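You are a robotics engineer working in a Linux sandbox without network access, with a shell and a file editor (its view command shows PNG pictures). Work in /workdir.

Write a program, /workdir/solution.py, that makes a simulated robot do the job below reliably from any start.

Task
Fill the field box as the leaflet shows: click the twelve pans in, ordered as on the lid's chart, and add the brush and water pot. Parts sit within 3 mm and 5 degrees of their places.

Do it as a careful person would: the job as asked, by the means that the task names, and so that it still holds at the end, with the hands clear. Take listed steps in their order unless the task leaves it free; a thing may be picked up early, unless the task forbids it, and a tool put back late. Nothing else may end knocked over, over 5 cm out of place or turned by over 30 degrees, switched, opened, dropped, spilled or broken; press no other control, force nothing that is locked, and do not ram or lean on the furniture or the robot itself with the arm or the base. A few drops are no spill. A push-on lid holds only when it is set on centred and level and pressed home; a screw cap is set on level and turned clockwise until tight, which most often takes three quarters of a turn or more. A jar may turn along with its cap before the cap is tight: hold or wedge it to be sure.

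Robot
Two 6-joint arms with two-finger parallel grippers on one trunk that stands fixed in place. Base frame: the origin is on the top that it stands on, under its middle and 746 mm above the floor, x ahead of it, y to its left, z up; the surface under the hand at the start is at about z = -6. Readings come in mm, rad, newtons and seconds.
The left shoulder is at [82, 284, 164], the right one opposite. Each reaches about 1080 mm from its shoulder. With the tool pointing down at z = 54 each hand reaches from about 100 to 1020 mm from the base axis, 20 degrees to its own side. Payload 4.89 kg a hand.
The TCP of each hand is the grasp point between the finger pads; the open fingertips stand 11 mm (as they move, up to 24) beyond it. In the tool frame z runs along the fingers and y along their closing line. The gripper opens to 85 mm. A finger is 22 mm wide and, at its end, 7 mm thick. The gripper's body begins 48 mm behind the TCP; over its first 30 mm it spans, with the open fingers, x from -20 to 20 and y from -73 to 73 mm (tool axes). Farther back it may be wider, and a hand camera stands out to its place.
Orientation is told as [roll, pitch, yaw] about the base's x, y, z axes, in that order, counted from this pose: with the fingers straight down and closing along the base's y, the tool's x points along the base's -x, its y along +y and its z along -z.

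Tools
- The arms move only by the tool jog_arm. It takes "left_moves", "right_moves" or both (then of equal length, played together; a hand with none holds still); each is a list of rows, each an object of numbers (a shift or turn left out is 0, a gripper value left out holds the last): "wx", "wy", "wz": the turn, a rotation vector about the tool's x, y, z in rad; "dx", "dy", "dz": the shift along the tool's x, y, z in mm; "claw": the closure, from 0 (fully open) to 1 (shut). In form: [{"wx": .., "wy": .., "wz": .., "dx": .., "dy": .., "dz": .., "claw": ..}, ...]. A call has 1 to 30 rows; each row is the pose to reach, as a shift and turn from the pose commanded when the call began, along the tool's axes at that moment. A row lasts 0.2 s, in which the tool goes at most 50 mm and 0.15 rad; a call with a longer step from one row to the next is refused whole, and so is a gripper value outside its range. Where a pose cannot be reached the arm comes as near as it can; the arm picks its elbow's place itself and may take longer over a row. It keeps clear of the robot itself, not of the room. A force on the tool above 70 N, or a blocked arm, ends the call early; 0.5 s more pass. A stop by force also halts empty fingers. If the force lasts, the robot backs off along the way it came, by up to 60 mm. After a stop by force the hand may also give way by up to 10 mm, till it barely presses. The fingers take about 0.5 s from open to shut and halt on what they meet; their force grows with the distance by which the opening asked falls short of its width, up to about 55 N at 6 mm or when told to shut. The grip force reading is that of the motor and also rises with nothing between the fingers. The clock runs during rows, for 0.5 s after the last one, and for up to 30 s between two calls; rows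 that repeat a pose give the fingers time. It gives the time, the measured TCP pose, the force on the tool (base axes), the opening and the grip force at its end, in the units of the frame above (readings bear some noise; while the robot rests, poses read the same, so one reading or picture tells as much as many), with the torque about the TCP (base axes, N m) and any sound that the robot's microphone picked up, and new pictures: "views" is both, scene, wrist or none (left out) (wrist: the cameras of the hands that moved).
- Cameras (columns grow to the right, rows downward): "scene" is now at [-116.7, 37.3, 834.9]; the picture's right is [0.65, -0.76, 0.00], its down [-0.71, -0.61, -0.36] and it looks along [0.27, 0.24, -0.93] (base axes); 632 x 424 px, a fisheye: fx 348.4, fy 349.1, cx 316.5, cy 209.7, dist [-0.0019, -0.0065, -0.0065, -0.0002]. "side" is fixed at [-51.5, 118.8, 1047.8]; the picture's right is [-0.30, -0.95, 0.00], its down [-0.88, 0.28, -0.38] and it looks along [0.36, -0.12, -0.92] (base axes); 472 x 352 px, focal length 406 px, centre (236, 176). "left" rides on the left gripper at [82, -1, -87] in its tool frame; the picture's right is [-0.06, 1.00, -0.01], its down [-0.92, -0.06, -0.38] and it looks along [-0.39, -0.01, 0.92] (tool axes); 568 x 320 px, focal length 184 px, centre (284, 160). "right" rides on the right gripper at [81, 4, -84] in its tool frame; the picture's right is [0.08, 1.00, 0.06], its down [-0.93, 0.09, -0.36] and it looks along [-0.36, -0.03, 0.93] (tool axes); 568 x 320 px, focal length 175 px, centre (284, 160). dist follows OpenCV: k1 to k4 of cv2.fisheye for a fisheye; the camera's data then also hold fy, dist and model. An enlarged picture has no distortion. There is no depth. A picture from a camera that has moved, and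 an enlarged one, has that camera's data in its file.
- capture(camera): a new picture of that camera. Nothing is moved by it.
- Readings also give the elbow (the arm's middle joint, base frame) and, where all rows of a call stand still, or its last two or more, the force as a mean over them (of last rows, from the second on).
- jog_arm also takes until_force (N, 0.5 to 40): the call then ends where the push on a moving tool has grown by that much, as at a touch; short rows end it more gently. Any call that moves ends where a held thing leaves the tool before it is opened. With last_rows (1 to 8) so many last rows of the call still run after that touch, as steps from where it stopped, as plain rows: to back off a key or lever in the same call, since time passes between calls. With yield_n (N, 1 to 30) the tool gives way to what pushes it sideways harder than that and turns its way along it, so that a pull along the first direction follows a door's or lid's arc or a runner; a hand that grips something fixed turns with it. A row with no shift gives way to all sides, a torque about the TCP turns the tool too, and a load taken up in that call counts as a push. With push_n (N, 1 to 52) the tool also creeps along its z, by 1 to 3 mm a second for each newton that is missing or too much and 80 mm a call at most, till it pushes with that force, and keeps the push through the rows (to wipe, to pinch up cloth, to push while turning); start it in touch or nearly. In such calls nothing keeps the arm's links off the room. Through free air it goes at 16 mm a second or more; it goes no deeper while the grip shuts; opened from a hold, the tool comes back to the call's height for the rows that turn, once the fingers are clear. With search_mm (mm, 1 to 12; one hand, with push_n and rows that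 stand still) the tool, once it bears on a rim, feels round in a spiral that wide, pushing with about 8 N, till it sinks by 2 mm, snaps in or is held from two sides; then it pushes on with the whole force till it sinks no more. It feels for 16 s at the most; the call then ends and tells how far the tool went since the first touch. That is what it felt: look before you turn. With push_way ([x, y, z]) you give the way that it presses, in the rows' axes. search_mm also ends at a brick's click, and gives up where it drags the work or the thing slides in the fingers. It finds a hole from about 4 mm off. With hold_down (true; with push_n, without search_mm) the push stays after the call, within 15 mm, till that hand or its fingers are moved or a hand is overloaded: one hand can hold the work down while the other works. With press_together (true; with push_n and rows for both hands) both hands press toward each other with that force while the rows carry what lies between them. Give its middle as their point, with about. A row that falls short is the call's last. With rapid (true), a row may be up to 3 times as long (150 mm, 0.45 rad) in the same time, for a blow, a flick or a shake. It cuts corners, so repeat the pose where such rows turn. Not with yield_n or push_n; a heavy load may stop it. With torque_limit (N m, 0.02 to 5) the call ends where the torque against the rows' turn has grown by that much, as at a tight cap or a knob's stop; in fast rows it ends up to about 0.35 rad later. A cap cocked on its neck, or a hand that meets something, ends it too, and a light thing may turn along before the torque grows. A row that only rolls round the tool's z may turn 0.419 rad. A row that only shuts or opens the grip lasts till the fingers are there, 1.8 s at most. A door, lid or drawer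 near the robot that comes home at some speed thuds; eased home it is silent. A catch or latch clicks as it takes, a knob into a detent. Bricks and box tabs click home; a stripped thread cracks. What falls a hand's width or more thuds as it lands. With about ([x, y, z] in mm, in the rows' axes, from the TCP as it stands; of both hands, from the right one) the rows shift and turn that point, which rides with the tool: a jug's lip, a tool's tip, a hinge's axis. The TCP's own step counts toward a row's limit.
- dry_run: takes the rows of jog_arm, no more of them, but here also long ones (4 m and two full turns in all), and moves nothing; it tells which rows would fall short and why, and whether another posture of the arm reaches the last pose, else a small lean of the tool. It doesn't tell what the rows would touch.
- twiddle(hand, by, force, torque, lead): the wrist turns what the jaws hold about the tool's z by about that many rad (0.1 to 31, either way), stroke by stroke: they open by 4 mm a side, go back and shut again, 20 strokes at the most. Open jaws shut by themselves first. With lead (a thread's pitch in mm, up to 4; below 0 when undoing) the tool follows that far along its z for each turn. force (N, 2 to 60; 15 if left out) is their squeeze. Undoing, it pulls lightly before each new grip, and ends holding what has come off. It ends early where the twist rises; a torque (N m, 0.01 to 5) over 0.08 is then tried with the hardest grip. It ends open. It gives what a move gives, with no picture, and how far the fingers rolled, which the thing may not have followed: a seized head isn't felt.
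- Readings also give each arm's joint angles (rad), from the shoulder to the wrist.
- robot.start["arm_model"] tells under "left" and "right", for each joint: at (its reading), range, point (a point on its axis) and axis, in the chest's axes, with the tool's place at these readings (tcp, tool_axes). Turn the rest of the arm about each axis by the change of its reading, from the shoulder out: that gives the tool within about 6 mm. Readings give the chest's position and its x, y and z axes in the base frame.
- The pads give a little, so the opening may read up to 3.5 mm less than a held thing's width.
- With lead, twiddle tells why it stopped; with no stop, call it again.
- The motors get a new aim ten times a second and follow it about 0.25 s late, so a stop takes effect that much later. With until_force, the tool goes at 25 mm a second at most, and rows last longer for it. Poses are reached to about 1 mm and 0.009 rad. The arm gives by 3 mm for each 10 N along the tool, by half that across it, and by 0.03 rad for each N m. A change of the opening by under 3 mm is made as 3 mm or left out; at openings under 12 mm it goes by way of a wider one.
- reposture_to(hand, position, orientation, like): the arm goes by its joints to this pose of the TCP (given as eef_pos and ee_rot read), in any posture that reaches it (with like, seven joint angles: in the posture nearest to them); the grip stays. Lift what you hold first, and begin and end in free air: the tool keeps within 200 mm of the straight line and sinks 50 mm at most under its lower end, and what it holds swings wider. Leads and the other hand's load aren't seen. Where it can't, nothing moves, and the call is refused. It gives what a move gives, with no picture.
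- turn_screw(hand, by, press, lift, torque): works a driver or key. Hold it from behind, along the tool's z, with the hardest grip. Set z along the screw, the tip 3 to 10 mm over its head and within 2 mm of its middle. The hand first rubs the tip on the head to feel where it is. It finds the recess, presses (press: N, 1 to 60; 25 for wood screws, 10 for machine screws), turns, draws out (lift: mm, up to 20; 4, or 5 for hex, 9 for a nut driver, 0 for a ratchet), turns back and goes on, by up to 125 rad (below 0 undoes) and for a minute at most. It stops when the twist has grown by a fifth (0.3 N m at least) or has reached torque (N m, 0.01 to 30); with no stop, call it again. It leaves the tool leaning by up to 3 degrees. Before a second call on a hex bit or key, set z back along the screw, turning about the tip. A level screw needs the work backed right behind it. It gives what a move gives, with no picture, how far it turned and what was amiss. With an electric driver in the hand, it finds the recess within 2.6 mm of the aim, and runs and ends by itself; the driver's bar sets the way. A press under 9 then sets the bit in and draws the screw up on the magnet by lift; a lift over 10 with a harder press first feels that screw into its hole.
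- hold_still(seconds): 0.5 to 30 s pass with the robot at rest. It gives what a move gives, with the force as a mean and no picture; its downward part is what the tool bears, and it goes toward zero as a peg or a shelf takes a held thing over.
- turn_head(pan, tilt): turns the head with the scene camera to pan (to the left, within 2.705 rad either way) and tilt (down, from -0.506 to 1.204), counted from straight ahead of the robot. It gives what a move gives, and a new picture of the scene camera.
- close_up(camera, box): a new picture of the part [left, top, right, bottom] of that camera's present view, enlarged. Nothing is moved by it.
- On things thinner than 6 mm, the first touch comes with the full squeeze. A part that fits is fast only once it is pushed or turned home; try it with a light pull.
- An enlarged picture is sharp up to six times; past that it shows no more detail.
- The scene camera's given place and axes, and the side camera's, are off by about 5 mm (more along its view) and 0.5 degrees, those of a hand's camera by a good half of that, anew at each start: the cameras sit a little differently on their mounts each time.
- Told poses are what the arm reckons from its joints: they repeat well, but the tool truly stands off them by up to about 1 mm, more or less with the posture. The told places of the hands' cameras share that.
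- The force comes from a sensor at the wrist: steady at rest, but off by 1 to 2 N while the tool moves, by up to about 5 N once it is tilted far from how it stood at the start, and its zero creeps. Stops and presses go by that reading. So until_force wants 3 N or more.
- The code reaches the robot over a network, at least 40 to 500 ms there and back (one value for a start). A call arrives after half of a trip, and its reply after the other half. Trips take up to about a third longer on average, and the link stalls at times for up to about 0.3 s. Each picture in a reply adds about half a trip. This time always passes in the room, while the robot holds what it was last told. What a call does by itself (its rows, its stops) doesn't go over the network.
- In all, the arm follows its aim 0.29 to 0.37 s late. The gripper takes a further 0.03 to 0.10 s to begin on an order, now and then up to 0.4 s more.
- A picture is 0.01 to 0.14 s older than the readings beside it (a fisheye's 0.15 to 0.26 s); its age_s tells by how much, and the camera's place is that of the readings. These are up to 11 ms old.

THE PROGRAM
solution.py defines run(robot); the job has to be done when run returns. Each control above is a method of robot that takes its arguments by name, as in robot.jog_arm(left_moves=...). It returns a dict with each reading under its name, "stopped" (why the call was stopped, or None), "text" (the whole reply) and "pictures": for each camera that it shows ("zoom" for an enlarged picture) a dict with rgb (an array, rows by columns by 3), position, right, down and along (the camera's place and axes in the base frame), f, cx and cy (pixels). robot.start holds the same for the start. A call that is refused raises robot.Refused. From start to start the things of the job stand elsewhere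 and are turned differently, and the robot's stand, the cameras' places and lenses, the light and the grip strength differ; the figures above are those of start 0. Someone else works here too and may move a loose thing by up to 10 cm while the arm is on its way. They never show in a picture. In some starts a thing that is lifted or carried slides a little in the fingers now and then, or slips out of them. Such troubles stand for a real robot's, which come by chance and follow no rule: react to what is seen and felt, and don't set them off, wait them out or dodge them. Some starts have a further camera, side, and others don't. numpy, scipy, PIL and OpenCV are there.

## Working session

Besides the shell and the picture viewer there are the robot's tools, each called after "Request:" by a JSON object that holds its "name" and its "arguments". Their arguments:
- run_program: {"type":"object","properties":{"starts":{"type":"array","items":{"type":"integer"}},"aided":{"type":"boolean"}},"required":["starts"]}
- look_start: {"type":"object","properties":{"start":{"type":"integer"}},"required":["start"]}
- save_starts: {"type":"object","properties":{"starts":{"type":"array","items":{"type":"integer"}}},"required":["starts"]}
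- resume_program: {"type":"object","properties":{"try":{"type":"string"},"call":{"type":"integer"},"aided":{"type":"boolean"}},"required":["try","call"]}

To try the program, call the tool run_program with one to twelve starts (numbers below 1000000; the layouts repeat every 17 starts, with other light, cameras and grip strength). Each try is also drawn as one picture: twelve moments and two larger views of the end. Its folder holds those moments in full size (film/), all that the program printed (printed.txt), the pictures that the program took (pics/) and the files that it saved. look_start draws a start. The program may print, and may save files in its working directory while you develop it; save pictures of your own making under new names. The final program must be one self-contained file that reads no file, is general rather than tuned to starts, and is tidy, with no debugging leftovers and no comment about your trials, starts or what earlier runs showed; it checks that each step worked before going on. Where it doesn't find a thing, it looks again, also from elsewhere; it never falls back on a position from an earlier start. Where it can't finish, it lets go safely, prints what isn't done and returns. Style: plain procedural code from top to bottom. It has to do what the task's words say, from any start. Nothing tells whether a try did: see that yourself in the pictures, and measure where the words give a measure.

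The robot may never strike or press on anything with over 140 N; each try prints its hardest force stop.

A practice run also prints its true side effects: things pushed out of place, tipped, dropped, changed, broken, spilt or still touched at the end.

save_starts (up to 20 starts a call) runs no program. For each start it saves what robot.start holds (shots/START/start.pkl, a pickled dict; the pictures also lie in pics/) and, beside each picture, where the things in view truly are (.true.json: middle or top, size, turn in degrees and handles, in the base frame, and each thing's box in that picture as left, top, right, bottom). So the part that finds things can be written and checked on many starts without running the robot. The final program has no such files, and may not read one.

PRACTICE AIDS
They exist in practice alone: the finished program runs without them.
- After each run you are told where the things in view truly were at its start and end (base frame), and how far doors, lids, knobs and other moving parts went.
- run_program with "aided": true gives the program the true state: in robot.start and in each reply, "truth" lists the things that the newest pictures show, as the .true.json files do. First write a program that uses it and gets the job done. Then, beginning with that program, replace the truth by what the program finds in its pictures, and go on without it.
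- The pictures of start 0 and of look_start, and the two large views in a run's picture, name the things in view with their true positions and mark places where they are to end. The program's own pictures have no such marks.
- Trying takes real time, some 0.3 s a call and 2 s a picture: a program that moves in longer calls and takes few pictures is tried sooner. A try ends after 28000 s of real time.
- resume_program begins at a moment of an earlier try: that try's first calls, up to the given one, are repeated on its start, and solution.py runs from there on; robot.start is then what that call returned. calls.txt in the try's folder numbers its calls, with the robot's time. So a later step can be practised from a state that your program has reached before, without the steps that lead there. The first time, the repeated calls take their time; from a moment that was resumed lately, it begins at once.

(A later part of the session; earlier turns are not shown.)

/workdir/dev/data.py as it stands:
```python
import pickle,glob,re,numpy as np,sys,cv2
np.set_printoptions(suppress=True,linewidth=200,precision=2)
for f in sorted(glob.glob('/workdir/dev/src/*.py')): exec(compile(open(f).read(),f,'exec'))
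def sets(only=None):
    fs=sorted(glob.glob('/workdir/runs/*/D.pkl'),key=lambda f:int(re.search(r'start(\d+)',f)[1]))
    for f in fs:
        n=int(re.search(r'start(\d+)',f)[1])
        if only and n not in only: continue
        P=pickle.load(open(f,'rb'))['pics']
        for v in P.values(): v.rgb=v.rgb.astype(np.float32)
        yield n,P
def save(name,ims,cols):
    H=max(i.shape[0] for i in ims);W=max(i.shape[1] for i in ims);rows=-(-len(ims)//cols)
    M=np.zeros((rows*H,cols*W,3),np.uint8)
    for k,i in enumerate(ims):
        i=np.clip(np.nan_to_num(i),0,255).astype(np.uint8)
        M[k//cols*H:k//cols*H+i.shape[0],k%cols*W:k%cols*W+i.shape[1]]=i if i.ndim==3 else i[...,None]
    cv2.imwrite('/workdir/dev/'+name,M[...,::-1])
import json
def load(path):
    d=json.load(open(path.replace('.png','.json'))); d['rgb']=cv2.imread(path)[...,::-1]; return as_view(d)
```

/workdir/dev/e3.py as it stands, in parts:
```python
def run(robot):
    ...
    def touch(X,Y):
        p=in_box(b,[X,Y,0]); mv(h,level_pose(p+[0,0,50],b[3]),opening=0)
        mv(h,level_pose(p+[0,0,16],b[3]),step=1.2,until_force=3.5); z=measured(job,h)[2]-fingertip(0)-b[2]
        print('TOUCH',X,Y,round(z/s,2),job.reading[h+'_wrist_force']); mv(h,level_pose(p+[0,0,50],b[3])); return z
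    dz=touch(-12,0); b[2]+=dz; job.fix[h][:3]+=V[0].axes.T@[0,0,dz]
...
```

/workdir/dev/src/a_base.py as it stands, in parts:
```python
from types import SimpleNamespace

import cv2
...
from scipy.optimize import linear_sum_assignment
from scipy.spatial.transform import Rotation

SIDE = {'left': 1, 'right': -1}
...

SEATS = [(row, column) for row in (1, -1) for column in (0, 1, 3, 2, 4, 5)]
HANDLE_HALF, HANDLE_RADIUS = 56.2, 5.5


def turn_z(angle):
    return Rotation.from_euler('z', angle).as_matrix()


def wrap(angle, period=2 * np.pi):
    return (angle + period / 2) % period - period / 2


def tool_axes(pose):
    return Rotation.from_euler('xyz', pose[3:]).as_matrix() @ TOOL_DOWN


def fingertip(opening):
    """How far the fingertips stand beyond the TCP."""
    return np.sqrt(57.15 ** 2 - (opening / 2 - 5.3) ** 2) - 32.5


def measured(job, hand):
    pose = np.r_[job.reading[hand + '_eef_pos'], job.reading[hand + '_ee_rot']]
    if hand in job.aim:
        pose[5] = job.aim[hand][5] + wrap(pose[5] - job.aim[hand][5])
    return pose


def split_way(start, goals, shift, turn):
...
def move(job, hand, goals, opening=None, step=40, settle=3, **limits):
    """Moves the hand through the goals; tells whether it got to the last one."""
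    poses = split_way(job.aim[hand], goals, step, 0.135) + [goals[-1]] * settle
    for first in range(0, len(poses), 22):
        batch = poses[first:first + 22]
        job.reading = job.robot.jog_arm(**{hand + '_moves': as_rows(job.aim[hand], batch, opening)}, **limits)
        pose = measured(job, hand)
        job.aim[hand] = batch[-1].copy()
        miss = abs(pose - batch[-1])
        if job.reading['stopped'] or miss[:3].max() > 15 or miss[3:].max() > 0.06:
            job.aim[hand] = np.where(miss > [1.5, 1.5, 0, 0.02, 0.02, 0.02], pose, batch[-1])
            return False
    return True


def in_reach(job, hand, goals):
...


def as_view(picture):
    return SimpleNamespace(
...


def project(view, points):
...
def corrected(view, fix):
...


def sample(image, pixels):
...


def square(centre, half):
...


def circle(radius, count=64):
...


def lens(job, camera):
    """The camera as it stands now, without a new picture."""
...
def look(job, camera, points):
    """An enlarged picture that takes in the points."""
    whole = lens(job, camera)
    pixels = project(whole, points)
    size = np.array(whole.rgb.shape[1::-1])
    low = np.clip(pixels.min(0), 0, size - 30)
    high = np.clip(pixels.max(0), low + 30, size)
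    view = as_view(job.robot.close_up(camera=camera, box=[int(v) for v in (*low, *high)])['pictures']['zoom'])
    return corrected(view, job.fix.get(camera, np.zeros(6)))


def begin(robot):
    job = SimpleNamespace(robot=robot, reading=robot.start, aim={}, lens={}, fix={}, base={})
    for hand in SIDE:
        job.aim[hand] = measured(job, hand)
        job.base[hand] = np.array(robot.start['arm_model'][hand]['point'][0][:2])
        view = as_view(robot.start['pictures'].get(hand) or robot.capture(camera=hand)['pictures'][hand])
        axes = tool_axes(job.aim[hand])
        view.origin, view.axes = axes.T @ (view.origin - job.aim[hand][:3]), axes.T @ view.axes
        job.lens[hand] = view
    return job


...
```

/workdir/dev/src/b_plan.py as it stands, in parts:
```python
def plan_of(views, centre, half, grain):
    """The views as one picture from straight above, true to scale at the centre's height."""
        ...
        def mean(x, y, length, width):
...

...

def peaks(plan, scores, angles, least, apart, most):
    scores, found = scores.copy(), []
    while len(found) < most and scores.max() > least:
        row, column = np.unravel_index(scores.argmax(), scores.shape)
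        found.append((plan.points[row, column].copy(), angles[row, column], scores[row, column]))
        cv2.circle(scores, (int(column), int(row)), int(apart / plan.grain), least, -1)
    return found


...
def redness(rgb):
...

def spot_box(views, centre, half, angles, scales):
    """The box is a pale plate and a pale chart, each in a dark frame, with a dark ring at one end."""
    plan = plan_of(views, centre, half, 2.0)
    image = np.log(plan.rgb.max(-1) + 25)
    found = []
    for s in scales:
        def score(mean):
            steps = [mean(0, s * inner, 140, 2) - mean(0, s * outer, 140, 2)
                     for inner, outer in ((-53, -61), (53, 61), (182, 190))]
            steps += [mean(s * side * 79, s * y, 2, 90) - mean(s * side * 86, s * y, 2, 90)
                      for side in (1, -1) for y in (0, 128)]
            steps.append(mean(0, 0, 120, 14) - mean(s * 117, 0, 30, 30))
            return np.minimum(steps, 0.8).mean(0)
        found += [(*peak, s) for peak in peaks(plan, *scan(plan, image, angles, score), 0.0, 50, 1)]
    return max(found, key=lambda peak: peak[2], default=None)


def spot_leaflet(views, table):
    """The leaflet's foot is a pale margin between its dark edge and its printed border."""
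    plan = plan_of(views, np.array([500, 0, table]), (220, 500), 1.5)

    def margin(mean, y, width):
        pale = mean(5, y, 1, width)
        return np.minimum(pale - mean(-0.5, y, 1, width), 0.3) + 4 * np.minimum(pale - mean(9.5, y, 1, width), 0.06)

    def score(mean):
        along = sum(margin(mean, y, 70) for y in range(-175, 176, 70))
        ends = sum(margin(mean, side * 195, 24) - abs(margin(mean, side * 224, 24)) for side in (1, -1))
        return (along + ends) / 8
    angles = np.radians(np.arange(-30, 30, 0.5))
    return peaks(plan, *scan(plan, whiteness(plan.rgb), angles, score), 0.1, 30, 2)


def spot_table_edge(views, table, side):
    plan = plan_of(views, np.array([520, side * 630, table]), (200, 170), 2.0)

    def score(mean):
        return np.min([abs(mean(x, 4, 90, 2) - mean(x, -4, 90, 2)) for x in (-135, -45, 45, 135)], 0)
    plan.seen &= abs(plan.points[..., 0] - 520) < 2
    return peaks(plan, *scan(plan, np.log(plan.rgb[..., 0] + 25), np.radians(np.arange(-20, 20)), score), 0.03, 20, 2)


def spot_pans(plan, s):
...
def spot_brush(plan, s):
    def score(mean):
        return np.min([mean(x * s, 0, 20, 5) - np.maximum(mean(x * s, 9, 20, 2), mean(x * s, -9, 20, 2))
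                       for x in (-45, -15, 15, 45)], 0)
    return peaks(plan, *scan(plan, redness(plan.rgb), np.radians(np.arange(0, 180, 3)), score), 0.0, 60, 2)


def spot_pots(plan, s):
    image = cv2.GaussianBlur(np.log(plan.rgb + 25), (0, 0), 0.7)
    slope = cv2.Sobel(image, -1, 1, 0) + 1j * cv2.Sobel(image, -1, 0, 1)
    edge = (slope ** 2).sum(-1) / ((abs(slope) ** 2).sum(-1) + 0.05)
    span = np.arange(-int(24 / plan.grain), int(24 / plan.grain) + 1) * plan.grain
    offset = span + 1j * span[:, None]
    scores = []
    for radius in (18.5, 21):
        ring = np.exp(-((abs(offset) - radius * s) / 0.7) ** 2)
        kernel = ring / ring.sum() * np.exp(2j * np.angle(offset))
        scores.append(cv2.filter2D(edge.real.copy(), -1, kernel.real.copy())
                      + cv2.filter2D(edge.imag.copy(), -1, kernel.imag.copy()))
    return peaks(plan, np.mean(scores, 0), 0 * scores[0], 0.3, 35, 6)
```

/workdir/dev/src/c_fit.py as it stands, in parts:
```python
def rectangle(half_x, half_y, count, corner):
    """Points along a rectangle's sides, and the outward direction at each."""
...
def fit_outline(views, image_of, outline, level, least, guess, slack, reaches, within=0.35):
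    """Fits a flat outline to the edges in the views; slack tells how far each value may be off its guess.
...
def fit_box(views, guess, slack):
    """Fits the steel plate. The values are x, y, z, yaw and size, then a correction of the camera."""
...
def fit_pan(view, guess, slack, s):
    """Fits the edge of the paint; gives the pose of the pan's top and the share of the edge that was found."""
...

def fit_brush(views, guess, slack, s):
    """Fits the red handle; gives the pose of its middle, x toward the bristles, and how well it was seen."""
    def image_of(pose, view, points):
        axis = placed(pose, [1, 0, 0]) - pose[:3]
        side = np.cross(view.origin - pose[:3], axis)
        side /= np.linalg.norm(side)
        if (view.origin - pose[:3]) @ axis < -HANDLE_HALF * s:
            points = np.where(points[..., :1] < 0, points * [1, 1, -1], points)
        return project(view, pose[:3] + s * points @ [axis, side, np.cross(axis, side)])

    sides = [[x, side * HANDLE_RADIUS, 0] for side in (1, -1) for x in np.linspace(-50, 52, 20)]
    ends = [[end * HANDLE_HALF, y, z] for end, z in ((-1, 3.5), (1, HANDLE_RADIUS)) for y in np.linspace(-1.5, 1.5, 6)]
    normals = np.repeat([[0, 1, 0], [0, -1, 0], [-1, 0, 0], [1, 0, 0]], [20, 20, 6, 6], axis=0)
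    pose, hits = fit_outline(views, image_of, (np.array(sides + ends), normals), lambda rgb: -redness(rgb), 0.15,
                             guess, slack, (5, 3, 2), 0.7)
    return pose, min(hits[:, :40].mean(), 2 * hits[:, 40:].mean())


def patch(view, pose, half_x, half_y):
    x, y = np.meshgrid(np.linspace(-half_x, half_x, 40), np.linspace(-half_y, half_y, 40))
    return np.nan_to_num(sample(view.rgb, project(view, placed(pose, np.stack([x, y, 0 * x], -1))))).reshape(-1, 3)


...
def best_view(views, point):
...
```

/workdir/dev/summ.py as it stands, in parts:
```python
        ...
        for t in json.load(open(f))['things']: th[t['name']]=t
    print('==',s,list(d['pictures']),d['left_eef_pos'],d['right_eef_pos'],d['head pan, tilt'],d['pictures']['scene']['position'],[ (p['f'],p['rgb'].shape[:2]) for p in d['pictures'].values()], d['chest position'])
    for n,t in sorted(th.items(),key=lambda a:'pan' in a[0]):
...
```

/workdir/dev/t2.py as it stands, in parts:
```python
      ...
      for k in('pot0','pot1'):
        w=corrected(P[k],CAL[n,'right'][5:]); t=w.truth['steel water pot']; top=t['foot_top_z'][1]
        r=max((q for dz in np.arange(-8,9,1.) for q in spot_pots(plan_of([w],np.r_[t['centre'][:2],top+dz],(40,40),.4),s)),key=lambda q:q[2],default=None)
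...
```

View /workdir/dev/a.png

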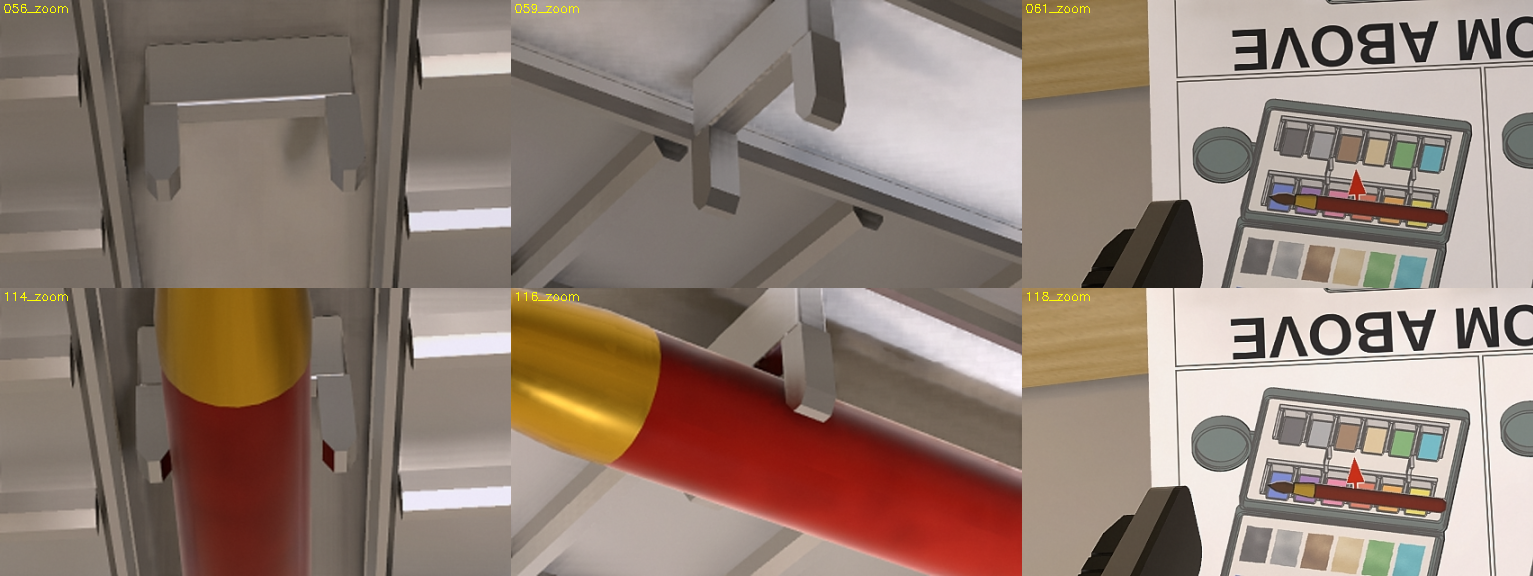

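```bash
cd /workdir/dev && cp -r src src_v0 && python3 - <<'E'
import re
a=open('src/a_base.py').read()
a=a.replace('''from types import SimpleNamespace
''','''"""Fills a watercolour field box: twelve pans as on the lid's chart, then the brush, then the water pot.

Lengths are in mm. A pose is [x, y, z, roll, pitch, yaw] in the base frame. The box is [x, y, z, yaw, size]:
the middle of its steel plate, with x toward the pot's ring and y toward the lid, and a factor on all nominal sizes.
"""
from itertools import product
from types import SimpleNamespace
''').replace('''from scipy.spatial.transform''','''from scipy.spatial.distance import cdist
from scipy.spatial.transform''')
a=a.replace('''SEATS = [(row, column) for row in (1, -1) for column in (0, 1, 3, 2, 4, 5)]
HANDLE_HALF, HANDLE_RADIUS = 56.2, 5.5
''','''UPPER_ARM, FOREARM, HAND_LENGTH, WRIST_BACK, WRIST_ASIDE = 425, 392, 242, 100, 134
WIDE = 85
HOVER = 55

# Next to the brush's cradles the fingers hold a pan off centre; in this order they overhang only empty seats.
SEATS = [(row, column) for row in (1, -1) for column in (0, 1, 3, 2, 4, 5)]
OFF_CENTRE = (-4, 4, 0, -4, 4, 0)
HANDLE_HALF, HANDLE_RADIUS = 56.2, 5.5

# The pose of a pan or pot is that of its top, the brush's that of its handle's middle, x toward the bristles.
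SHAPES = {
    'pan': SimpleNamespace(ends=(-9.5, 9.5), width=30, height=10.4, grip_depth=6, grip_turns=4),
    'brush': SimpleNamespace(ends=(-56.2, 96.6), width=11.4, height=5.7, grip_depth=3, grip_turns=2),
    'pot': SimpleNamespace(ends=(-21, 21), width=42, height=34, grip_depth=15, grip_turns=8),
}
''')
a=a.replace('''def fingertip(''','''def turn_of(pose):
    return Rotation.from_euler('xyz', pose[3:6])


def level_pose(point, yaw):
    return np.r_[point, 0.0, 0.0, yaw]


def raised(pose, height):
    return pose + [0, 0, height, 0, 0, 0]


def placed(pose, points):
    return pose[:3] + np.asarray(points, float) @ turn_of(pose).as_matrix().T


def chained(pose, step):
    return np.r_[placed(pose, step[:3]), (turn_of(pose) * turn_of(step)).as_euler('xyz')]


def inverse(pose):
    back = turn_of(pose).inv()
    return np.r_[-back.apply(pose[:3]), back.as_euler('xyz')]


def apart(first, second):
    return np.linalg.norm(first[:2] - second[:2])


def in_box(box, points):
    """Base coordinates of points given in the box's own frame at its nominal size."""
    return box[:3] + box[4] * np.asarray(points, float) @ turn_z(box[3]).T


def fingertip(''')
a=a.replace('''        pose = measured(job, hand)
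        job.aim[hand] = batch''','''        job.heard += str(job.reading.get('heard', ''))
        pose = measured(job, hand)
        job.aim[hand] = batch''')
a=a.replace('''    return corrected(view, job.fix.get(camera, np.zeros(6)))''','''    view.camera = camera
    return corrected(view, job.fix.get(camera, np.zeros(6)))''')
a=a[:a.index('\n\ndef begin(')]
open('src/a_base.py','w').write(a)

b=open('src/b_plan.py').read()
b=b.replace("least, apart, most","least, spacing, most").replace("int(apart /","int(spacing /")
b=b.replace("angles, score), 0.0, 50, 1)","angles, score), 0.35, 50, 1)").replace("0.1, 30, 2)","0.2, 30, 1)").replace("0.03, 20, 2)","0.12, 20, 1)").replace("0.0, 60, 2)","0.4, 60, 3)").replace("0.3, 35, 6)","0.55, 35, 6)")
open('src/b_plan.py','w').write(b)

c=open('src/c_fit.py').read()
def drop(name,s): return re.sub(r'def '+name+r'\(.*?(\n\n\n|\Z)','',s,count=1,flags=re.S)
for n in 'in_box placed level_pose find_box fit_camera chart_colours pan_colour colour_gaps find_pans find_brush fit_pan'.split(): c=drop(n,c)
c=c.replace('''def fit_brush(''','''def fit_pan(views, guess, slack, s):
    """Fits the edge of the paint; gives the pan's pose and how well it was seen."""
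    pose, hits = fit_outline(views, lambda v, view, p: project(view, placed(v, p)), rectangle(8.4 * s, 13.9 * s, 16, 2),
                             whiteness, 0.1, guess, slack, (3, 1.5, 1))
    return pose, hits.mean()


def fit_brush(''').replace("gives the pose of its middle, x toward the bristles, and how","gives the brush's pose and how")
c=c.replace('''def patch(''','''def fit_pot(views, guess, slack, s):
    """Fits the rim, height by height; gives the pot's pose and how well it was seen."""
    found = [(guess[:3], 0, 0)]
    for height in np.arange(-slack[2], slack[2] + 0.1, 0.7):
        plans = [plan_of([view], guess[:3] + [0, 0, height], (36, 36), 0.4) for view in views]
        found += spot_pots(plans, s)
    point, _, score = max(found, key=lambda peak: peak[2])
    return level_pose(point, guess[5]), score


FITS = {'pan': fit_pan, 'brush': fit_brush, 'pot': fit_pot}


def patch(''')
c+='''def read_chart(views, box):
    """The colours of the twelve swatches as shares of the paper's white, and that white."""
    colours, whites = [], []
    for row, column in SEATS:
        pose = level_pose(in_box(box, [(column - 2.5) * 25.8, 130.5 + 26.5 * row, 0]), box[3])
        view = best_view(views, pose[:3])
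        colours.append(np.median(patch(view, pose, 7, 13), 0))
        whites.append(np.percentile(patch(view, pose, 14.5 * box[4], 21 * box[4]), 85, 0) + 1)
    return (np.divide(colours, whites) - 0.08) / 0.92, np.median(whites, 0)


def colour_gaps(job, view, pose):
    """How unlike each swatch the paint of this pan is."""
    swatches, white = job.chart[view.camera]
    if view.camera in SIDE:
        rim = sample(view.rgb, project(view, placed(pose, job.box[4] * rectangle(8.95, 14.45, 16, 2)[0]))[None])[0]
        white = white * ((np.median(np.nan_to_num(rim), 0) + 1) / white).max()
    colour = np.median(patch(view, pose, 6, 11), 0) / white
    return np.linalg.norm(np.geomspace(1 / 1.3, 1.3, 9)[:, None, None] * colour - swatches, axis=2).min(0)


def find_pans(views, centre, half, s):
    fits = [fit_pan([best_view(views, point)], level_pose(point, yaw), [5, 5, 5, 0.05, 0.05, 0.2], s)
            for point, yaw, _ in spot_pans(plan_of(views, centre + [0, 0, 13], half, 1.0), s)]
    return [pose for pose, share in fits if share > 0.8]


def find_brushes(views, centre, half, s):
    """The bristles are at that end of the handle which goes on in yellow and then brown."""
    poses = []
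    for point, yaw, _ in spot_brush(plan_of(views, centre + [0, 0, 9], half, 1.5), s):
        view = best_view(views, point)
        x, y = np.meshgrid(np.arange(-130, 131.0) * s, [-10, -2, 0, 2, 10])
        points = placed(level_pose(point, yaw), np.stack([x, y, 0 * x], -1))
        strips = np.ma.masked_invalid([sample(view.rgb, project(view, points)) for view in views])
        strip = strips.mean(0).filled(50)
        line = strip[1:4].mean(0)
        middle = 100 + np.convolve(redness(line), np.ones(113), 'same')[100:161].argmax()
        yellow = np.log((line[:, 1] + 8) / (line[:, 2] + 8))
        odd = abs(np.log((line + 8) / (strip[[0, 4]] + 8))).sum(-1).min(0)
        ends = [yellow[middle + end * 65] + odd[middle + end * np.arange(60, 88)].mean() for end in (1, -1)]
        poses.append(level_pose(points[2, middle], yaw + np.pi * np.argmax(ends)))
    return poses


def find_pots(views, centre, half, s):
    return [level_pose(point, 0) for point, _, _ in spot_pots([plan_of(views, centre + [0, 0, 37 * s], half, 1.0)], s)]


FINDS = {'pan': find_pans, 'brush': find_brushes, 'pot': find_pots}
'''.replace("        view = best_view(views, point)\n        x, y","        x, y")
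open('src/c_fit.py','w').write(c)
b=open('src/b_plan.py').read()
b=b[:b.index('def spot_pots')]+'''def spot_pots(plans, s):
    """The pot's rim is two circles of edges, whichever side of them is the brighter."""
    grain = plans[0].grain
    span = np.arange(-int(24 / grain), int(24 / grain) + 1) * grain
    offset = span + 1j * span[:, None]
    ring = sum(np.exp(-((abs(offset) - radius * s) / 0.7) ** 2) for radius in (18.5, 21))
    kernel = ring / ring.sum() * np.exp(2j * np.angle(offset))
    edge = 0
    for plan in plans:
        image = cv2.GaussianBlur(np.log(plan.rgb + 25), (0, 0), 0.7)
        slope = cv2.Sobel(image, -1, 1, 0) + 1j * cv2.Sobel(image, -1, 0, 1)
        edge = edge + (slope ** 2).sum(-1) / ((abs(slope) ** 2).sum(-1) + 0.05) / len(plans)
    scores = sum(cv2.filter2D(share(edge).copy(), -1, share(kernel).copy()) for share in (np.real, np.imag))
    return peaks(plans[0], scores, 0 * scores, 0.5, 35, 3)
'''
open('src/b_plan.py','w').write(b)
E
cat > src/d_way.py <<'E'


def place_of(job, part):
    return level_pose(in_box(job.box, part.place), job.box[3])


def outline_of(job, kind, pose):
    (back, front), width = SHAPES[kind].ends, SHAPES[kind].width
    points = circle(front) if kind == 'pot' else rectangle((front - back) / 2, width / 2, 16, 0)[0]
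    return placed(pose, job.box[4] * (points + [(front + back) / 2, 0, 0]))


def obstacles(job, but=None):
    """Points on the tops of all things known to be on the table."""
    frame = rectangle(87, 62, 20, 0)[0]
    box = np.vstack([frame + [0, 0, 14], frame + [0, 128, 6], circle(25) + [114.7, 0, 6]])
    return np.vstack([job.leaflet, in_box(job.box, box)]
                     + [outline_of(job, thing.kind, thing.pose) for thing in job.things if thing is not but]
                     + [outline_of(job, part.kind, place_of(job, part)) for part in job.parts if part.done])


def heading(job, hand, wrist):
    x, y = wrist[:2] - job.shoulder[hand][:2]
    return np.arctan2(y, x) + SIDE[hand] * np.arcsin(min(WRIST_ASIDE / np.hypot(x, y), 0.95))


def unwound(job, hand, pose):
    """The same pose, its yaw counted so that the last joint stays within its range."""
    angle = heading(job, hand, placed(pose, [0, 0, HAND_LENGTH]))
    return np.r_[pose[:5], angle + wrap(pose[5] - angle)]


def arm_balls(job, hand, pose):
    """Middles and radii of balls round the camera, the gripper, the wrist's joints and the elbow."""
    camera, gripper, flange, wrist = placed(pose, [[-85, 0, 100], [10, 0, 100], [0, 0, 170], [0, 0, HAND_LENGTH]])
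    across = turn_z(heading(job, hand, wrist))[:, 1]
    ahead = np.cross(across, wrist - flange)
    middle = wrist - WRIST_BACK * ahead / np.linalg.norm(ahead)
    outer = middle + SIDE[hand] * WRIST_ASIDE * across
    reach = outer - job.shoulder[hand]
    length = np.linalg.norm(reach)
    bend = np.arccos(min((UPPER_ARM ** 2 + length ** 2 - FOREARM ** 2) / (2 * UPPER_ARM * length), 1))
    elbow = job.shoulder[hand] + Rotation.from_rotvec(-bend * across).apply(reach) * UPPER_ARM / length
    return np.array([camera, gripper, flange, wrist, middle, outer, elbow]), np.array([30, 60, 50, 60, 60, 60, 65])


def arm_gap(job, hand, pose, points):
    """The least distance of the arm from the points and from the table's ends, where a wall may stand."""
    balls, radii = arm_balls(job, hand, pose)
    gaps = [cdist(balls, points).min(1)] + [(point - balls) @ outward + 10 for point, outward in job.ends.values()]
    return (gaps - radii).min()


def finger_gap(pose, opening, points):
    x, y, z = ((points - pose[:3]) @ tool_axes(pose)).T
    blocks = ((11, opening / 2 + 7, fingertip(opening)), (14, opening / 2 + 22, fingertip(opening) - 16))
    return min(np.max([abs(x) - half_x, abs(y) - half_y, z - end], 0).min() for half_x, half_y, end in blocks)


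def ways_to(job, hand, goal):
    """Ways to the goal, the best first: straight, or along the free lane between the robot and the leaflet."""
    start = job.aim[hand]
    high = max(start[2], goal[2])
    ways = [[np.r_[start[:2], high, start[3:]], np.r_[goal[:2], high, goal[3:]], goal]]
    for near, far in ((280, 360), (350, 400)):
        entry, leave = (np.r_[np.clip(pose[:2], [near, -300], [far, 300]), pose[2:]] for pose in (start, goal))
        ways.append([entry, leave, goal])
    if apart(start, goal) > 150:
        ways.append(ways.pop(0))

    def lack(way):
        least = min(arm_gap(job, hand, pose, job.leaflet) for pose in split_way(start, way, 30, 0.2))
        return round(max(10 - least, 0) / 10)
    return sorted(ways, key=lack)


def travel(job, hand, goal, opening=None, onward=None):
    """Takes the hand to the goal, provided that it can go on from there to the pose onward."""
    park(job, 'left' if hand == 'right' else 'right')
    goal = unwound(job, hand, goal)
    beyond = [] if onward is None else [np.r_[onward[:5], goal[5] + wrap(onward[5] - goal[5])]]
    for way in ways_to(job, hand, goal):
        if in_reach(job, hand, way + beyond):
            job.busy = hand
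            return move(job, hand, way, opening)
    return False


def rest_pose(hand):
    return level_pose([470, SIDE[hand] * 280, 450], 0)


def park(job, hand):
    """Takes the hand high up, out of the way of the other hand and of the head's view."""
    if job.busy == hand:
        for way in ways_to(job, hand, rest_pose(hand)):
            if in_reach(job, hand, way) and move(job, hand, way):
                break
        else:
            move(job, hand, [raised(job.aim[hand], 100), rest_pose(hand)])
        job.busy = None


def shift(job, hand, goal, opening=None, **how):
    """A short straight move."""
    return move(job, hand, [np.r_[goal[:5], job.aim[hand][5] + wrap(goal[5] - job.aim[hand][5])]], opening, **how)


def lower(job, hand, goal, step):
    """Goes down toward the goal till something is touched; gives the height that is left."""
    shift(job, hand, goal, step=step, until_force=4)
    return measured(job, hand)[2] - goal[2]
E
cat > src/e_find.py <<'E'


def tiles(job):
    return [np.array([x, y, job.table]) for x in (150, 470) for y in (450, 150, -150, -450)]


def head_views(job):
    for hand in SIDE:
        park(job, hand)
    return [look(job, 'scene', square(tile, 180)) for tile in tiles(job)]


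def overviews(job):
    """Gives views of the table, each set with the stretch that it covers: from the head, then from the hands."""
    for _ in range(2):
        yield head_views(job), np.array([310, 0, job.table]), (330, 620)
        for x, y in product((190, 440), (330, 110, -110, -330)):
            hand = 'left' if y > 0 else 'right'
            tile, stand = np.array([x, y, job.table]), np.array([340, 0.75 * y, job.table + 330])
            if travel(job, hand, level_pose(stand, SIDE[hand] * (2.4 if x < 340 else 0.7)), WIDE):
                yield [look(job, hand, square(tile, 170))], tile, (200, 200)


def map_room(job, views):
    """Notes the leaflet, the table's ends and the clear stretches of its top."""
    for point, angle, _ in spot_leaflet(views, job.table):
        slope = [[190 * up, y, 265 * up] for up in np.linspace(0, 1, 23) for y in range(-210, 211, 15)]
        job.leaflet = placed(level_pose(point, angle), slope)
    for side in SIDE.values():
        for point, angle, _ in spot_table_edge(views, job.table, side):
            job.ends[side] = point, side * turn_z(angle)[:, 1]
    plan = plan_of(views, np.array([300, 0, job.table]), (220, 460), 3.0)
    contrast = cv2.morphologyEx(np.log(plan.rgb + 25), cv2.MORPH_GRADIENT, np.ones((2, 2), np.uint8)).max(-1)
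    job.clutter = plan.points[contrast > 0.12]


def forget(job, thing):
    job.things = [other for other in job.things if other is not thing]


def is_loose(job, view, kind, pose):
    """Rules out what is printed on the leaflet, what is off the table, the pot's ring and the parts in place."""
    sight = np.linspace(pose[:3], view.origin, 100)
    fixed = [place_of(job, part) for part in job.parts if part.kind == kind and (part.done or kind == 'pot')]
    return (cdist(sight, job.leaflet).min() > 12 and all(apart(pose, place) > 12 for place in fixed)
            and all((point - pose[:3]) @ outward > 0 for point, outward in job.ends.values()))


def notice(job, views, centre, half, kinds):
    """Adds the loose things in the views to those that are known, and gives them."""
    seen = []
    for kind in kinds:
        for pose in FINDS[kind](views, centre, half, job.box[4]):
            view = best_view(views, pose[:3])
            if is_loose(job, view, kind, pose) and all(apart(pose, other.pose) > 12 for other in seen):
                seen.append(SimpleNamespace(kind=kind, pose=pose, gaps=colour_gaps(job, view, pose)))
    job.things = seen + [old for old in job.things
                         if all(old.kind != new.kind or apart(old.pose, new.pose) > 20 for new in seen)]
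    return seen


def match(job, part):
    """The known thing that belongs in this place. The pans are shared out among all the empty seats at once."""
    things = [thing for thing in job.things if thing.kind == part.kind]
    if part.kind != 'pan' or not things:
        return next(iter(things), None)
    empty = [other.seat for other in job.parts if other.kind == 'pan' and not other.done]
    gaps = np.array([thing.gaps[empty] for thing in things])
    for row, column in zip(*linear_sum_assignment(np.minimum(gaps, 0.5) ** 2)):
        if empty[column] == part.seat and gaps[row, column] < 0.4:
            return things[row]
    return None


def search(job, part):
    """Looks round till the part is found; for a pan, if possible, till all pans are, so that none is mistaken."""
    def complete():
        alike = [other for other in job.parts if other.kind == part.kind and not other.done]
        return all(match(job, other) for other in alike)

    if not complete():
        for views, centre, half in overviews(job):
            if views[0].camera == 'scene':
                map_room(job, views)
                follow_box(job, views)
            notice(job, views, centre, half, SHAPES)
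            if complete():
                break
    if not match(job, part):
        raise RuntimeError(f'the {part.name} is nowhere to be seen')
    return match(job, part)


def follow_box(job, views, reach=130):
    """Takes up the box's new pose if the views show that it was moved; tells whether they show it."""
    angles = job.box[3] + np.radians(np.arange(-44, 45, 2))
    spot = spot_box(views, job.box[:3], (reach + 200, reach + 200), angles, job.box[4:])
    if spot:
        job.box = np.r_[spot[0], spot[1], job.box[4]]
    return spot is not None


def sight_box(job, hand, facing, height, opening=None):
    """Goes over the box and measures it, following it if it was moved; gives the view of it, or None."""
    slack = [9, 9, 0.3, 0.1, 0] if hand in job.fix else [9, 9, 0, 0.1, 0.05]
    if hand in job.gauge:
        job.box[[2, 4]] = job.gauge[hand]
    for _ in range(3):
        stand = chained(level_pose(job.box[:3], job.box[3] + facing), level_pose([12, 0, height], 0))
        if not travel(job, hand, stand, opening):
            return None
        view = look(job, hand, in_box(job.box, rectangle(100, 75, 2, 0)[0]))
        values, hits = fit_box([view], job.box, slack)
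        if hits < 10 and follow_box(job, [view], 0):
            values, hits = fit_box([view], job.box, slack)
        if hits >= 10 and apart(values, stand) < 35:
            job.box = np.r_[values[:2], job.box[2], values[3:5]]
            return view
        if travel(job, hand, raised(stand, 230 - height)):
            follow_box(job, [look(job, hand, square(job.box[:3], 300))])
    return None


def calibrate(job, hand):
    """Finds how the hand's camera sits, from three views of the box and a touch on its plate, and reads the chart."""
    views, boxes = [], []
    for facing, height in ((np.pi / 2, 230), (0, 100), (np.pi, 100)):
        views.append(sight_box(job, hand, facing, height, WIDE))
        boxes.append(job.box)
        if not views[-1]:
            return False
    box = (boxes[1] + boxes[2]) / 2
    guess = np.r_[box, (box - boxes[1])[:3] @ views[1].axes, 0, 0, 0]
    values, hits = fit_box(views, guess, [9, 9, 9, 0.1, 0.05, 4, 4, 4, 0.01, 0.01, 0.01])
    if hits < 20 or np.linalg.norm(values[5:8]) > 15:
        return False
    job.box = values[:5]
    chart = look(job, hand, in_box(job.box, rectangle(85, 60, 2, 0)[0] + [0, 130, 0]))
    job.chart[hand] = read_chart([corrected(chart, values[5:])], job.box)
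    plate = raised(level_pose(in_box(job.box, [-12, 0, 0]), job.box[3] + np.pi), fingertip(0))
    shift(job, hand, raised(plate, 35), 0)
    error = lower(job, hand, raised(plate, -15), 2) - 15
    shift(job, hand, raised(plate, HOVER))
    if abs(error) > 12:
        return False
    job.box[2] += error
    job.fix[hand] = values[5:] + np.r_[error * views[0].axes[2], 0, 0, 0]
    job.gauge[hand] = job.box[[2, 4]]
    job.table = job.box[2] - 4.5 * job.box[4]
    return True


def find_box(job):
    for views, centre, half in overviews(job):
        if views[0].camera == 'scene':
            map_room(job, views)
        spot = spot_box(views, centre, half, np.radians(np.arange(-180, 180, 3)), (0.94, 1.0, 1.06))
        if spot:
            job.box = np.r_[spot[0], spot[1], spot[3]]
            return
    raise RuntimeError('the box is nowhere to be seen')


def set_up(job):
    """Clears the view, finds the box, brings the three cameras into agreement on it and takes stock."""
    for hand in sorted(SIDE, key=lambda hand: -SIDE[hand] * job.aim[hand][1]):
        move(job, hand, [np.r_[job.aim[hand][:2], 350, job.aim[hand][3:]]], WIDE, settle=0)
    for hand in sorted(SIDE, key=lambda hand: SIDE[hand] * job.aim[hand][1]):
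        move(job, hand, [rest_pose(hand)])
    job.lens['scene'] = as_view(job.robot.turn_head(pan=0, tilt=1.15)['pictures']['scene'])
    for _ in range(4):
        find_box(job)
        if all(hand in job.fix or calibrate(job, hand) for hand in SIDE):
            break
    else:
        raise RuntimeError('the box could not be measured')
    views = head_views(job)
    spot = spot_box(views, job.box[:3], (220, 220), job.box[3:4], job.box[4:])
    if spot and apart(spot[0], job.box) < 30:
        job.fix['scene'] = np.r_[(job.box[:3] - spot[0]) @ views[0].axes, 0, 0, 0]
        views = [corrected(view, job.fix['scene']) for view in views]
    map_room(job, views)
    follow_box(job, views)
    job.chart['scene'] = read_chart(views, job.box)
    notice(job, views, np.array([310, 0, job.table]), (330, 620), SHAPES)
E
cat > src/f_job.py <<'E'


def width_of(job, hand):
    return job.reading[hand + '_width']


def grip_on(job, part, thing, hand, turn, lean):
    """One way to take the thing. It is direct if the thing can go into the box as it is then held."""
    shape, s = SHAPES[thing.kind], job.box[4]
    crosswise = thing.kind == 'pan' and abs(np.sin(turn)) > 0.5
    width = s * (np.ptp(shape.ends) if crosswise else shape.width)
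    direct = not crosswise and not lean
    along = part.off_centre * (SIDE[hand] if thing.kind == 'pan' else np.cos(turn)) if direct else -13 * lean
    depth = shape.grip_depth * s - 9 * abs(lean)
    tips = chained(chained(thing.pose, level_pose([0, 0, 0], turn)), np.array([along, 0, -depth, 0, lean, 0]))
    pose = chained(tips, level_pose([0, 0, fingertip(width)], 0))
    return SimpleNamespace(hand=hand, pose=pose, width=width, direct=direct, lean=lean, key=(hand, turn, lean))


def approach(job, part, thing):
    """Chooses the best grip within reach and takes the open hand above it."""
    points = obstacles(job, thing)

    def cost(grip):
        room = min(arm_gap(job, grip.hand, raised(grip.pose, up), points) for up in (0, HOVER))
        swing = abs(unwound(job, grip.hand, grip.pose)[5] - job.aim[grip.hand][5])
        return (3 * (not grip.direct) + 3 * abs(grip.lean) + 0.1 * swing + 0.5 * (job.busy != grip.hand)
                + max(-SIDE[grip.hand] * thing.pose[1], 0) / 50 + 0.5 * max(5 - room, 0)
                + 2 * max(1.5 - finger_gap(grip.pose, grip.width + 10, points), 0) + 4 * part.failed.count(grip.key))

    turns = np.linspace(0, 2 * np.pi, SHAPES[thing.kind].grip_turns, endpoint=False)
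    grips = [grip_on(job, part, thing, *choice) for choice in product(SIDE, turns, (0, 0.3, -0.3, 0.6, -0.6))]
    for grip in sorted(grips, key=cost):
        if travel(job, grip.hand, raised(grip.pose, HOVER), WIDE, grip.pose):
            return grip
    raise RuntimeError(f'the {part.name} is out of reach')


def inspect(job, hand, thing):
    """Measures the thing under the hand from two sides; gives None if it is not there."""
    above, views = job.aim[hand], []
    half = 110 if thing.kind == 'brush' else 70
    for aside in (-45, 45):
        if travel(job, hand, chained(above, level_pose([0, aside * SIDE[hand] * np.sign(np.cos(above[5])), 0], 0))):
            views.append(look(job, hand, thing.pose[:3] + circle(half)))
            break
    shift(job, hand, above)
    views.append(look(job, hand, thing.pose[:3] + circle(half)))
    forget(job, thing)
    seen = notice(job, views[-1:], np.r_[thing.pose[:2], job.table], (half, half), [thing.kind])
    nearest = min(seen, key=lambda other: apart(other.pose, thing.pose), default=None)
    if not nearest or apart(nearest.pose, thing.pose) > 30:
        return None
    nearest.pose, quality = FITS[thing.kind](views, nearest.pose, [5, 5, 10, 0.3 * (thing.kind == 'pan'), 0.3, 0.2], job.box[4])
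    if quality > 0.55:
        return nearest
    forget(job, nearest)
    return None


def pick_up(job, part):
    """Finds the part, looks at it closely and lifts it; tells whether it is in the hand."""
    thing = search(job, part)
    thing = inspect(job, approach(job, part, thing).hand, thing)
    if not thing or match(job, part) is not thing:
        return False
    grip = approach(job, part, thing)
    hand = grip.hand
    shift(job, hand, raised(grip.pose, 35), grip.width + 10)
    short = lower(job, hand, grip.pose, 4)
    if short < 2:
        shift(job, hand, raised(grip.pose, short + 0.5 if job.reading['stopped'] else 0), 0)
    if short >= 2 or abs(width_of(job, hand) - grip.width) > 3:
        part.failed.append(grip.key)
        let_go(job, hand, grip.width + 10)
        return False
    job.held = SimpleNamespace(thing=thing, grip=grip, pose=chained(inverse(measured(job, hand)), thing.pose))
    forget(job, thing)
    shift(job, hand, raised(grip.pose, HOVER), step=20, settle=0)
    return still_held(job)


def still_held(job):
    if job.held and width_of(job, job.held.grip.hand) < 4:
        job.held = None
    return job.held is not None


def let_go(job, hand, opening):
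    shift(job, hand, job.aim[hand], opening)
    job.held = None
    shift(job, hand, raised(job.aim[hand], HOVER), step=15, settle=0)


def measure_held(job):
    """Looks how the thing sits in the fingers; tells whether it could be made out."""
    hand, kind = job.held.grip.hand, job.held.thing.kind
    tool = measured(job, hand)
    guess = chained(tool, job.held.pose)
    view = look(job, hand, guess[:3] + circle(25 - SHAPES[kind].ends[0]))
    slack = [4, 4, 6, 0.02, 0.3, 0.05]
    pose, quality = FITS[kind]([view], guess, slack, job.box[4])
    if quality > 0.55:
        job.held.pose = chained(inverse(tool), pose)
    return quality > 0.55


def tool_for(job, pose):
    """The tool's pose that puts the held thing at this pose, or at one that looks the same."""
    hand, kind = job.held.grip.hand, job.held.thing.kind
    turns = np.linspace(0, 2 * np.pi, {'pan': 2, 'brush': 1, 'pot': 72}[kind], endpoint=False)
    tools = [chained(chained(pose, level_pose([0, 0, 0], turn)), inverse(job.held.pose)) for turn in turns]
    return max(tools, key=lambda tool: SIDE[hand] * np.cos(tool[5] - pose[5]))


def set_down(job):
    """Puts the held thing on a clear spot within easy reach."""
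    hand, thing = job.held.grip.hand, job.held.thing
    points = np.vstack([obstacles(job), job.clutter])[:, :2]
    height = job.table + SHAPES[thing.kind].height * job.box[4]
    spots = [level_pose([x, SIDE[hand] * y, height], yaw) for x in range(180, 421, 20) for y in range(-200, 301, 20)
             for yaw in ((0, -np.pi / 2) if thing.kind == 'brush' else (-np.pi / 2,))]

    def cost(spot):
        room = cdist(outline_of(job, thing.kind, spot)[::4, :2], points).min()
        return -min(room, 35) + 0.02 * apart(spot, np.array([330, SIDE[hand] * 150]))

    for spot in sorted(spots, key=cost)[:30]:
        goal = tool_for(job, spot)
        if travel(job, hand, raised(goal, HOVER), onward=goal) and lower(job, hand, raised(goal, -6), 3) < 22:
            thing.pose = chained(measured(job, hand), job.held.pose)
            job.things.insert(0, thing)
            let_go(job, hand, width_of(job, hand) + 10)
        if not still_held(job):
            return
        shift(job, hand, np.r_[job.aim[hand][:2], goal[2] + HOVER, job.aim[hand][3:]])
    raise RuntimeError('there is no clear spot to set a part down')


def press_home(job, part, goal):
    """Lowers the part into its place and presses, a pan till it clicks; tells whether it is home."""
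    hand = job.held.grip.hand
    job.heard = ''
    if not shift(job, hand, raised(goal, 16)):
        return False
    unloaded = job.reading[hand + '_wrist_force'][2]
    lower(job, hand, raised(goal, -4), 1.5)
    for _ in range(14):
        height = measured(job, hand)[2] - goal[2]
        force = job.reading[hand + '_wrist_force'][2] - unloaded
        home = 'snap' in job.heard if part.kind == 'pan' else height < 2
        if home or not still_held(job) or force > (52 if part.kind == 'pan' and height < 2 else 15):
            break
        shift(job, hand, raised(job.aim[hand], -2), settle=0)
    shift(job, hand, np.r_[job.aim[hand][:2], goal[2] + height, job.aim[hand][3:]], settle=0)
    return home


def put_in(job, part):
    """Carries the held part to its place and seats it, or else sets it down to be taken anew."""
    hand = job.held.grip.hand
    for _ in range(2 if job.held.grip.direct else 0):
        goal = tool_for(job, place_of(job, part))
        height = goal[2] - job.box[2] + HOVER - 5
        if not (sight_box(job, hand, goal[5] - job.box[3], height) and still_held(job) and measure_held(job)):
            break
        goal = tool_for(job, place_of(job, part))
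        if abs(goal[3:5]).max() > 0.15:
            break
        if shift(job, hand, raised(goal, 35), settle=0) and press_home(job, part, goal):
            let_go(job, hand, width_of(job, hand) + 6)
            return True
        shift(job, hand, np.r_[job.aim[hand][:2], goal[2] + HOVER, job.aim[hand][3:]], step=15)
        if not still_held(job):
            break
    if still_held(job):
        set_down(job)
    return False


def check(job, hand, parts):
    """Looks whether these parts sit in their places."""
    if not sight_box(job, hand, np.pi * (hand == 'right'), 100, WIDE):
        raise RuntimeError('the box is not to be seen any more')
    for part in parts:
        place = place_of(job, part)
        view = look(job, hand, place[:3] + circle(25 - SHAPES[part.kind].ends[0]))
        pose, quality = FITS[part.kind]([view], place, [3, 3, 0.5, 0.02, 0.05, 0.1], job.box[4])
        miss = chained(inverse(place), pose)
        part.done = quality > 0.55 and np.linalg.norm(miss[:3]) < 2.5 and np.linalg.norm(miss[3:]) < 0.08


def fill_in(job, part):
    for _ in range(12):
        if pick_up(job, part) and put_in(job, part):
            check(job, job.busy, [part])
        if part.done:
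            return
    raise RuntimeError(f'the {part.name} would not go in')


def list_parts():
    """The parts in the leaflet's order, each with its place in the box."""
    parts = [dict(kind='pan', name=f'pan {column + 1} of the {"back" if row > 0 else "front"} row', seat=seat,
                  place=[(column - 2.5) * 23.6, 30.2 * row, 12.3], off_centre=OFF_CENTRE[column])
             for seat, (row, column) in enumerate(SEATS)]
    parts.append(dict(kind='brush', name='brush', place=[-20.2, 0, 13.7], off_centre=8))
    parts.append(dict(kind='pot', name='water pot', place=[114.7, 0, 34], off_centre=0))
    return [SimpleNamespace(done=False, failed=[], **part) for part in parts]


def begin(robot):
    job = SimpleNamespace(robot=robot, reading=robot.start, heard='', parts=list_parts(), things=[], held=None,
                          busy=None, box=None, table=0.0, leaflet=np.full((1, 3), 1e6), clutter=None, ends={},
                          aim={}, shoulder={}, lens={}, fix={}, gauge={}, chart={})
    for hand in SIDE:
        job.aim[hand] = measured(job, hand)
        job.shoulder[hand] = np.add(robot.start['chest position'], robot.start['arm_model'][hand]['point'][0])
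        view = as_view(robot.start['pictures'].get(hand) or robot.capture(camera=hand)['pictures'][hand])
        axes = tool_axes(job.aim[hand])
        view.origin, view.axes = axes.T @ (view.origin - job.aim[hand][:3]), axes.T @ view.axes
        job.lens[hand] = view
    return job


def run(robot):
    job = begin(robot)
    try:
        set_up(job)
        for part in job.parts:
            fill_in(job, part)
        check(job, job.busy, job.parts)
    except (RuntimeError, robot.Refused) as trouble:
        print('Stopped:', trouble)
    for hand in SIDE:
        park(job, hand)
    missing = [part.name for part in job.parts if not part.done]
    print('Not in place: ' + ', '.join(missing) if missing else 'The field box is filled.')
E
cat > debug.py <<'E'


import time as _time, pickle as _pickle
np.set_printoptions(suppress=True, precision=2, linewidth=250, floatmode='maxprec')
_LOG = open('log.txt', 'w'); _T = {}; _J = []; _N = [0]; _PICS = [0]
def _log(*a): print(_N[0], *a, file=_LOG, flush=True)
def _f(v):
    if isinstance(v, np.ndarray): return '[' + ' '.join(f'{x:.1f}' if i < 3 else f'{x:.3f}' for i, x in enumerate(v.ravel()[:11])) + ']'
    if isinstance(v, (float, np.floating)): return f'{v:.2f}'
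    if isinstance(v, (tuple, list)): return '(' + ', '.join(map(_f, v)) + ')'
    if isinstance(v, SimpleNamespace):
        d = vars(v)
        if 'robot' in d: return ''
        if 'rgb' in d: return f"view{d.get('call', '')}"
        if 'name' in d: return v.name
        if 'gaps' in d: return f'{v.kind}{_f(v.pose)}' + (f'#{v.gaps.argmin()}:{v.gaps.min():.2f}/{np.sort(v.gaps)[1]:.2f}' if v.kind == 'pan' else '') + _err(v.kind, v.pose)
        if 'key' in d: return f'grip{_f(v.key)} {v.direct}'
    return str(v)[:30]
def _err(kind, pose):
    c = placed(pose, _J[0].box[4] * np.array({'pan': [0, 0, -5.2], 'brush': [20.2, 0, 0], 'pot': [0, 0, -17]}[kind]))
    ts = [t for n, t in _T.items() if n.endswith(kind)]
    if not ts: return ''
    t = min(ts, key=lambda t: np.linalg.norm(c - t['centre']))
    return f" ERR {t['name'][:6]} {_f(c - t['centre'])} {np.degrees(wrap(pose[5] - np.radians(t['yaw']), np.pi if kind == 'pan' else 2 * np.pi)):.0f} tilt {t['tilt']}"
def _wrap(name, before=False, extra=None):
    fn = globals()[name]
    def g(*a, **k):
        if before: _log('>', name, *map(_f, a))
        t = _time.process_time(); r = fn(*a, **k); t = _time.process_time() - t
        _log(name, *map(_f, a), '->', _f(r), extra(a, r) if extra else '', f'({t:.1f}s)' if t > 2 and not before else '')
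        return r
    globals()[name] = g
for _n in 'approach inspect press_home lower'.split(): _wrap(_n)
for _n in 'fill_in set_down put_in pick_up'.split(): _wrap(_n, _n in ('fill_in', 'set_down'))
for _n in 'sight_box follow_box find_box'.split(): _wrap(_n, extra=lambda a, r: _f(a[0].box))
_wrap('calibrate', extra=lambda a, r: _f(a[0].box) + _f(a[0].fix.get(a[1])))
_wrap('map_room', extra=lambda a, r: _f(a[0].leaflet[14:15]) + _f(list(a[0].ends.values())) + str(len(a[0].clutter)))
_wrap('check', extra=lambda a, r: str([p.done for p in a[2]]).replace('np.', ''))
_wrap('measure_held', extra=lambda a, r: _f(a[0].held.pose))
_notice = notice
def notice(job, views, *a):
    r = _notice(job, views, *a); _log('notice', _f(views[:1]), len(r), *['\n      ' + _f(t) for t in r]); return r
for _k in FITS:
    def _g(views, guess, slack, s, k=_k, fn=FITS[_k]):
        r = fn(views, guess, slack, s); _log('   fit', k, _f(views), 'moved', _f(chained(inverse(guess), r[0])), 'q', _f(r[1]), _err(k, r[0])); return r
    FITS[_k] = _g
_look = look
def look(job, cam, pts):
    v = _look(job, cam, pts); v.call = _N[0]; _VIEWS[v.call] = (_PICS[0], {k: x for k, x in vars(v).items() if k != 'rgb'}, None if job.box is None else job.box.copy(), job.table); _PICS[0] += 1; return v
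_VIEWS = {}
_begin = begin
def begin(robot):
    job = _begin(robot); _J.append(job)
    class Spy:
        def __getattr__(s, n):
            def f(**k):
                _N[0] += 1; r = getattr(robot, n)(**k)
                for t in r.get('truth', []): _T[t['name']] = t
                h = 'left' if 'left_moves' in k else 'right'
                if n == 'dry_run' and 'fall short' in r['text']: _log('   dry', r['text'][:150].replace('\n', ' '))
                if n == 'jog_arm':
                    F = r[h + '_wrist_force']
                    if r['stopped'] or r.get('heard') or np.linalg.norm(F) > 4:
                        _log('   jog', h, r[h + '_eef_pos'], F, r[h + '_width'], str(r.get('heard') or '').upper(), 'touch' if 'as much as' in str(r['stopped']) else 'STOP ' + r['stopped'][:130] if r['stopped'] else '')
                return r
            return f
    job.robot = Spy(); return job
_run = run
def run(robot):
    try: _run(robot)
    finally: _pickle.dump(_VIEWS, open('views.pkl', 'wb'))
E
cat > build.sh <<'E'
cd /workdir/dev; if [ "$1" = final ]; then cat src/*.py > ../solution.py; else cat src/*.py debug.py > ../solution.py; fi; python3 -m py_compile ../solution.py; wc -l ../solution.py
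E
cat > t.py <<'E'
from data import *
import time
for n,P in sets([3]):
    V=[v for k,v in P.items() if k[0]=='s']
    for v in V[:3]: print(v.axes.round(3).ravel(),v.centre,v.f,v.rgb.shape)
    t=time.time(); print(spot_box(V,np.array([310,0,0.]),(330,620),np.radians(np.arange(-180,180,3)),(.94,1,1.06)),time.time()-t)
E
python3 t.py; sh build.sh
```

```text
[ 0.   -0.91  0.41 -1.   -0.    0.    0.   -0.41 -0.91] [-344.7  112.9] 1204.9 (632, 632, 3)
[ 0.   -0.91  0.41 -1.   -0.    0.    0.   -0.41 -0.91] [52.7 99.4] 1392.3 (632, 632, 3)
[ 0.   -0.91  0.41 -1.   -0.    0.    0.   -0.41 -0.91] [579.4 100.9] 1380.1 (632, 632, 3)
(array([226., 100.,   0.]), np.float64(-1.6755160819145565), np.float32(0.79872096), 1.06) 5.530811548233032
1112 ../solution.py
```

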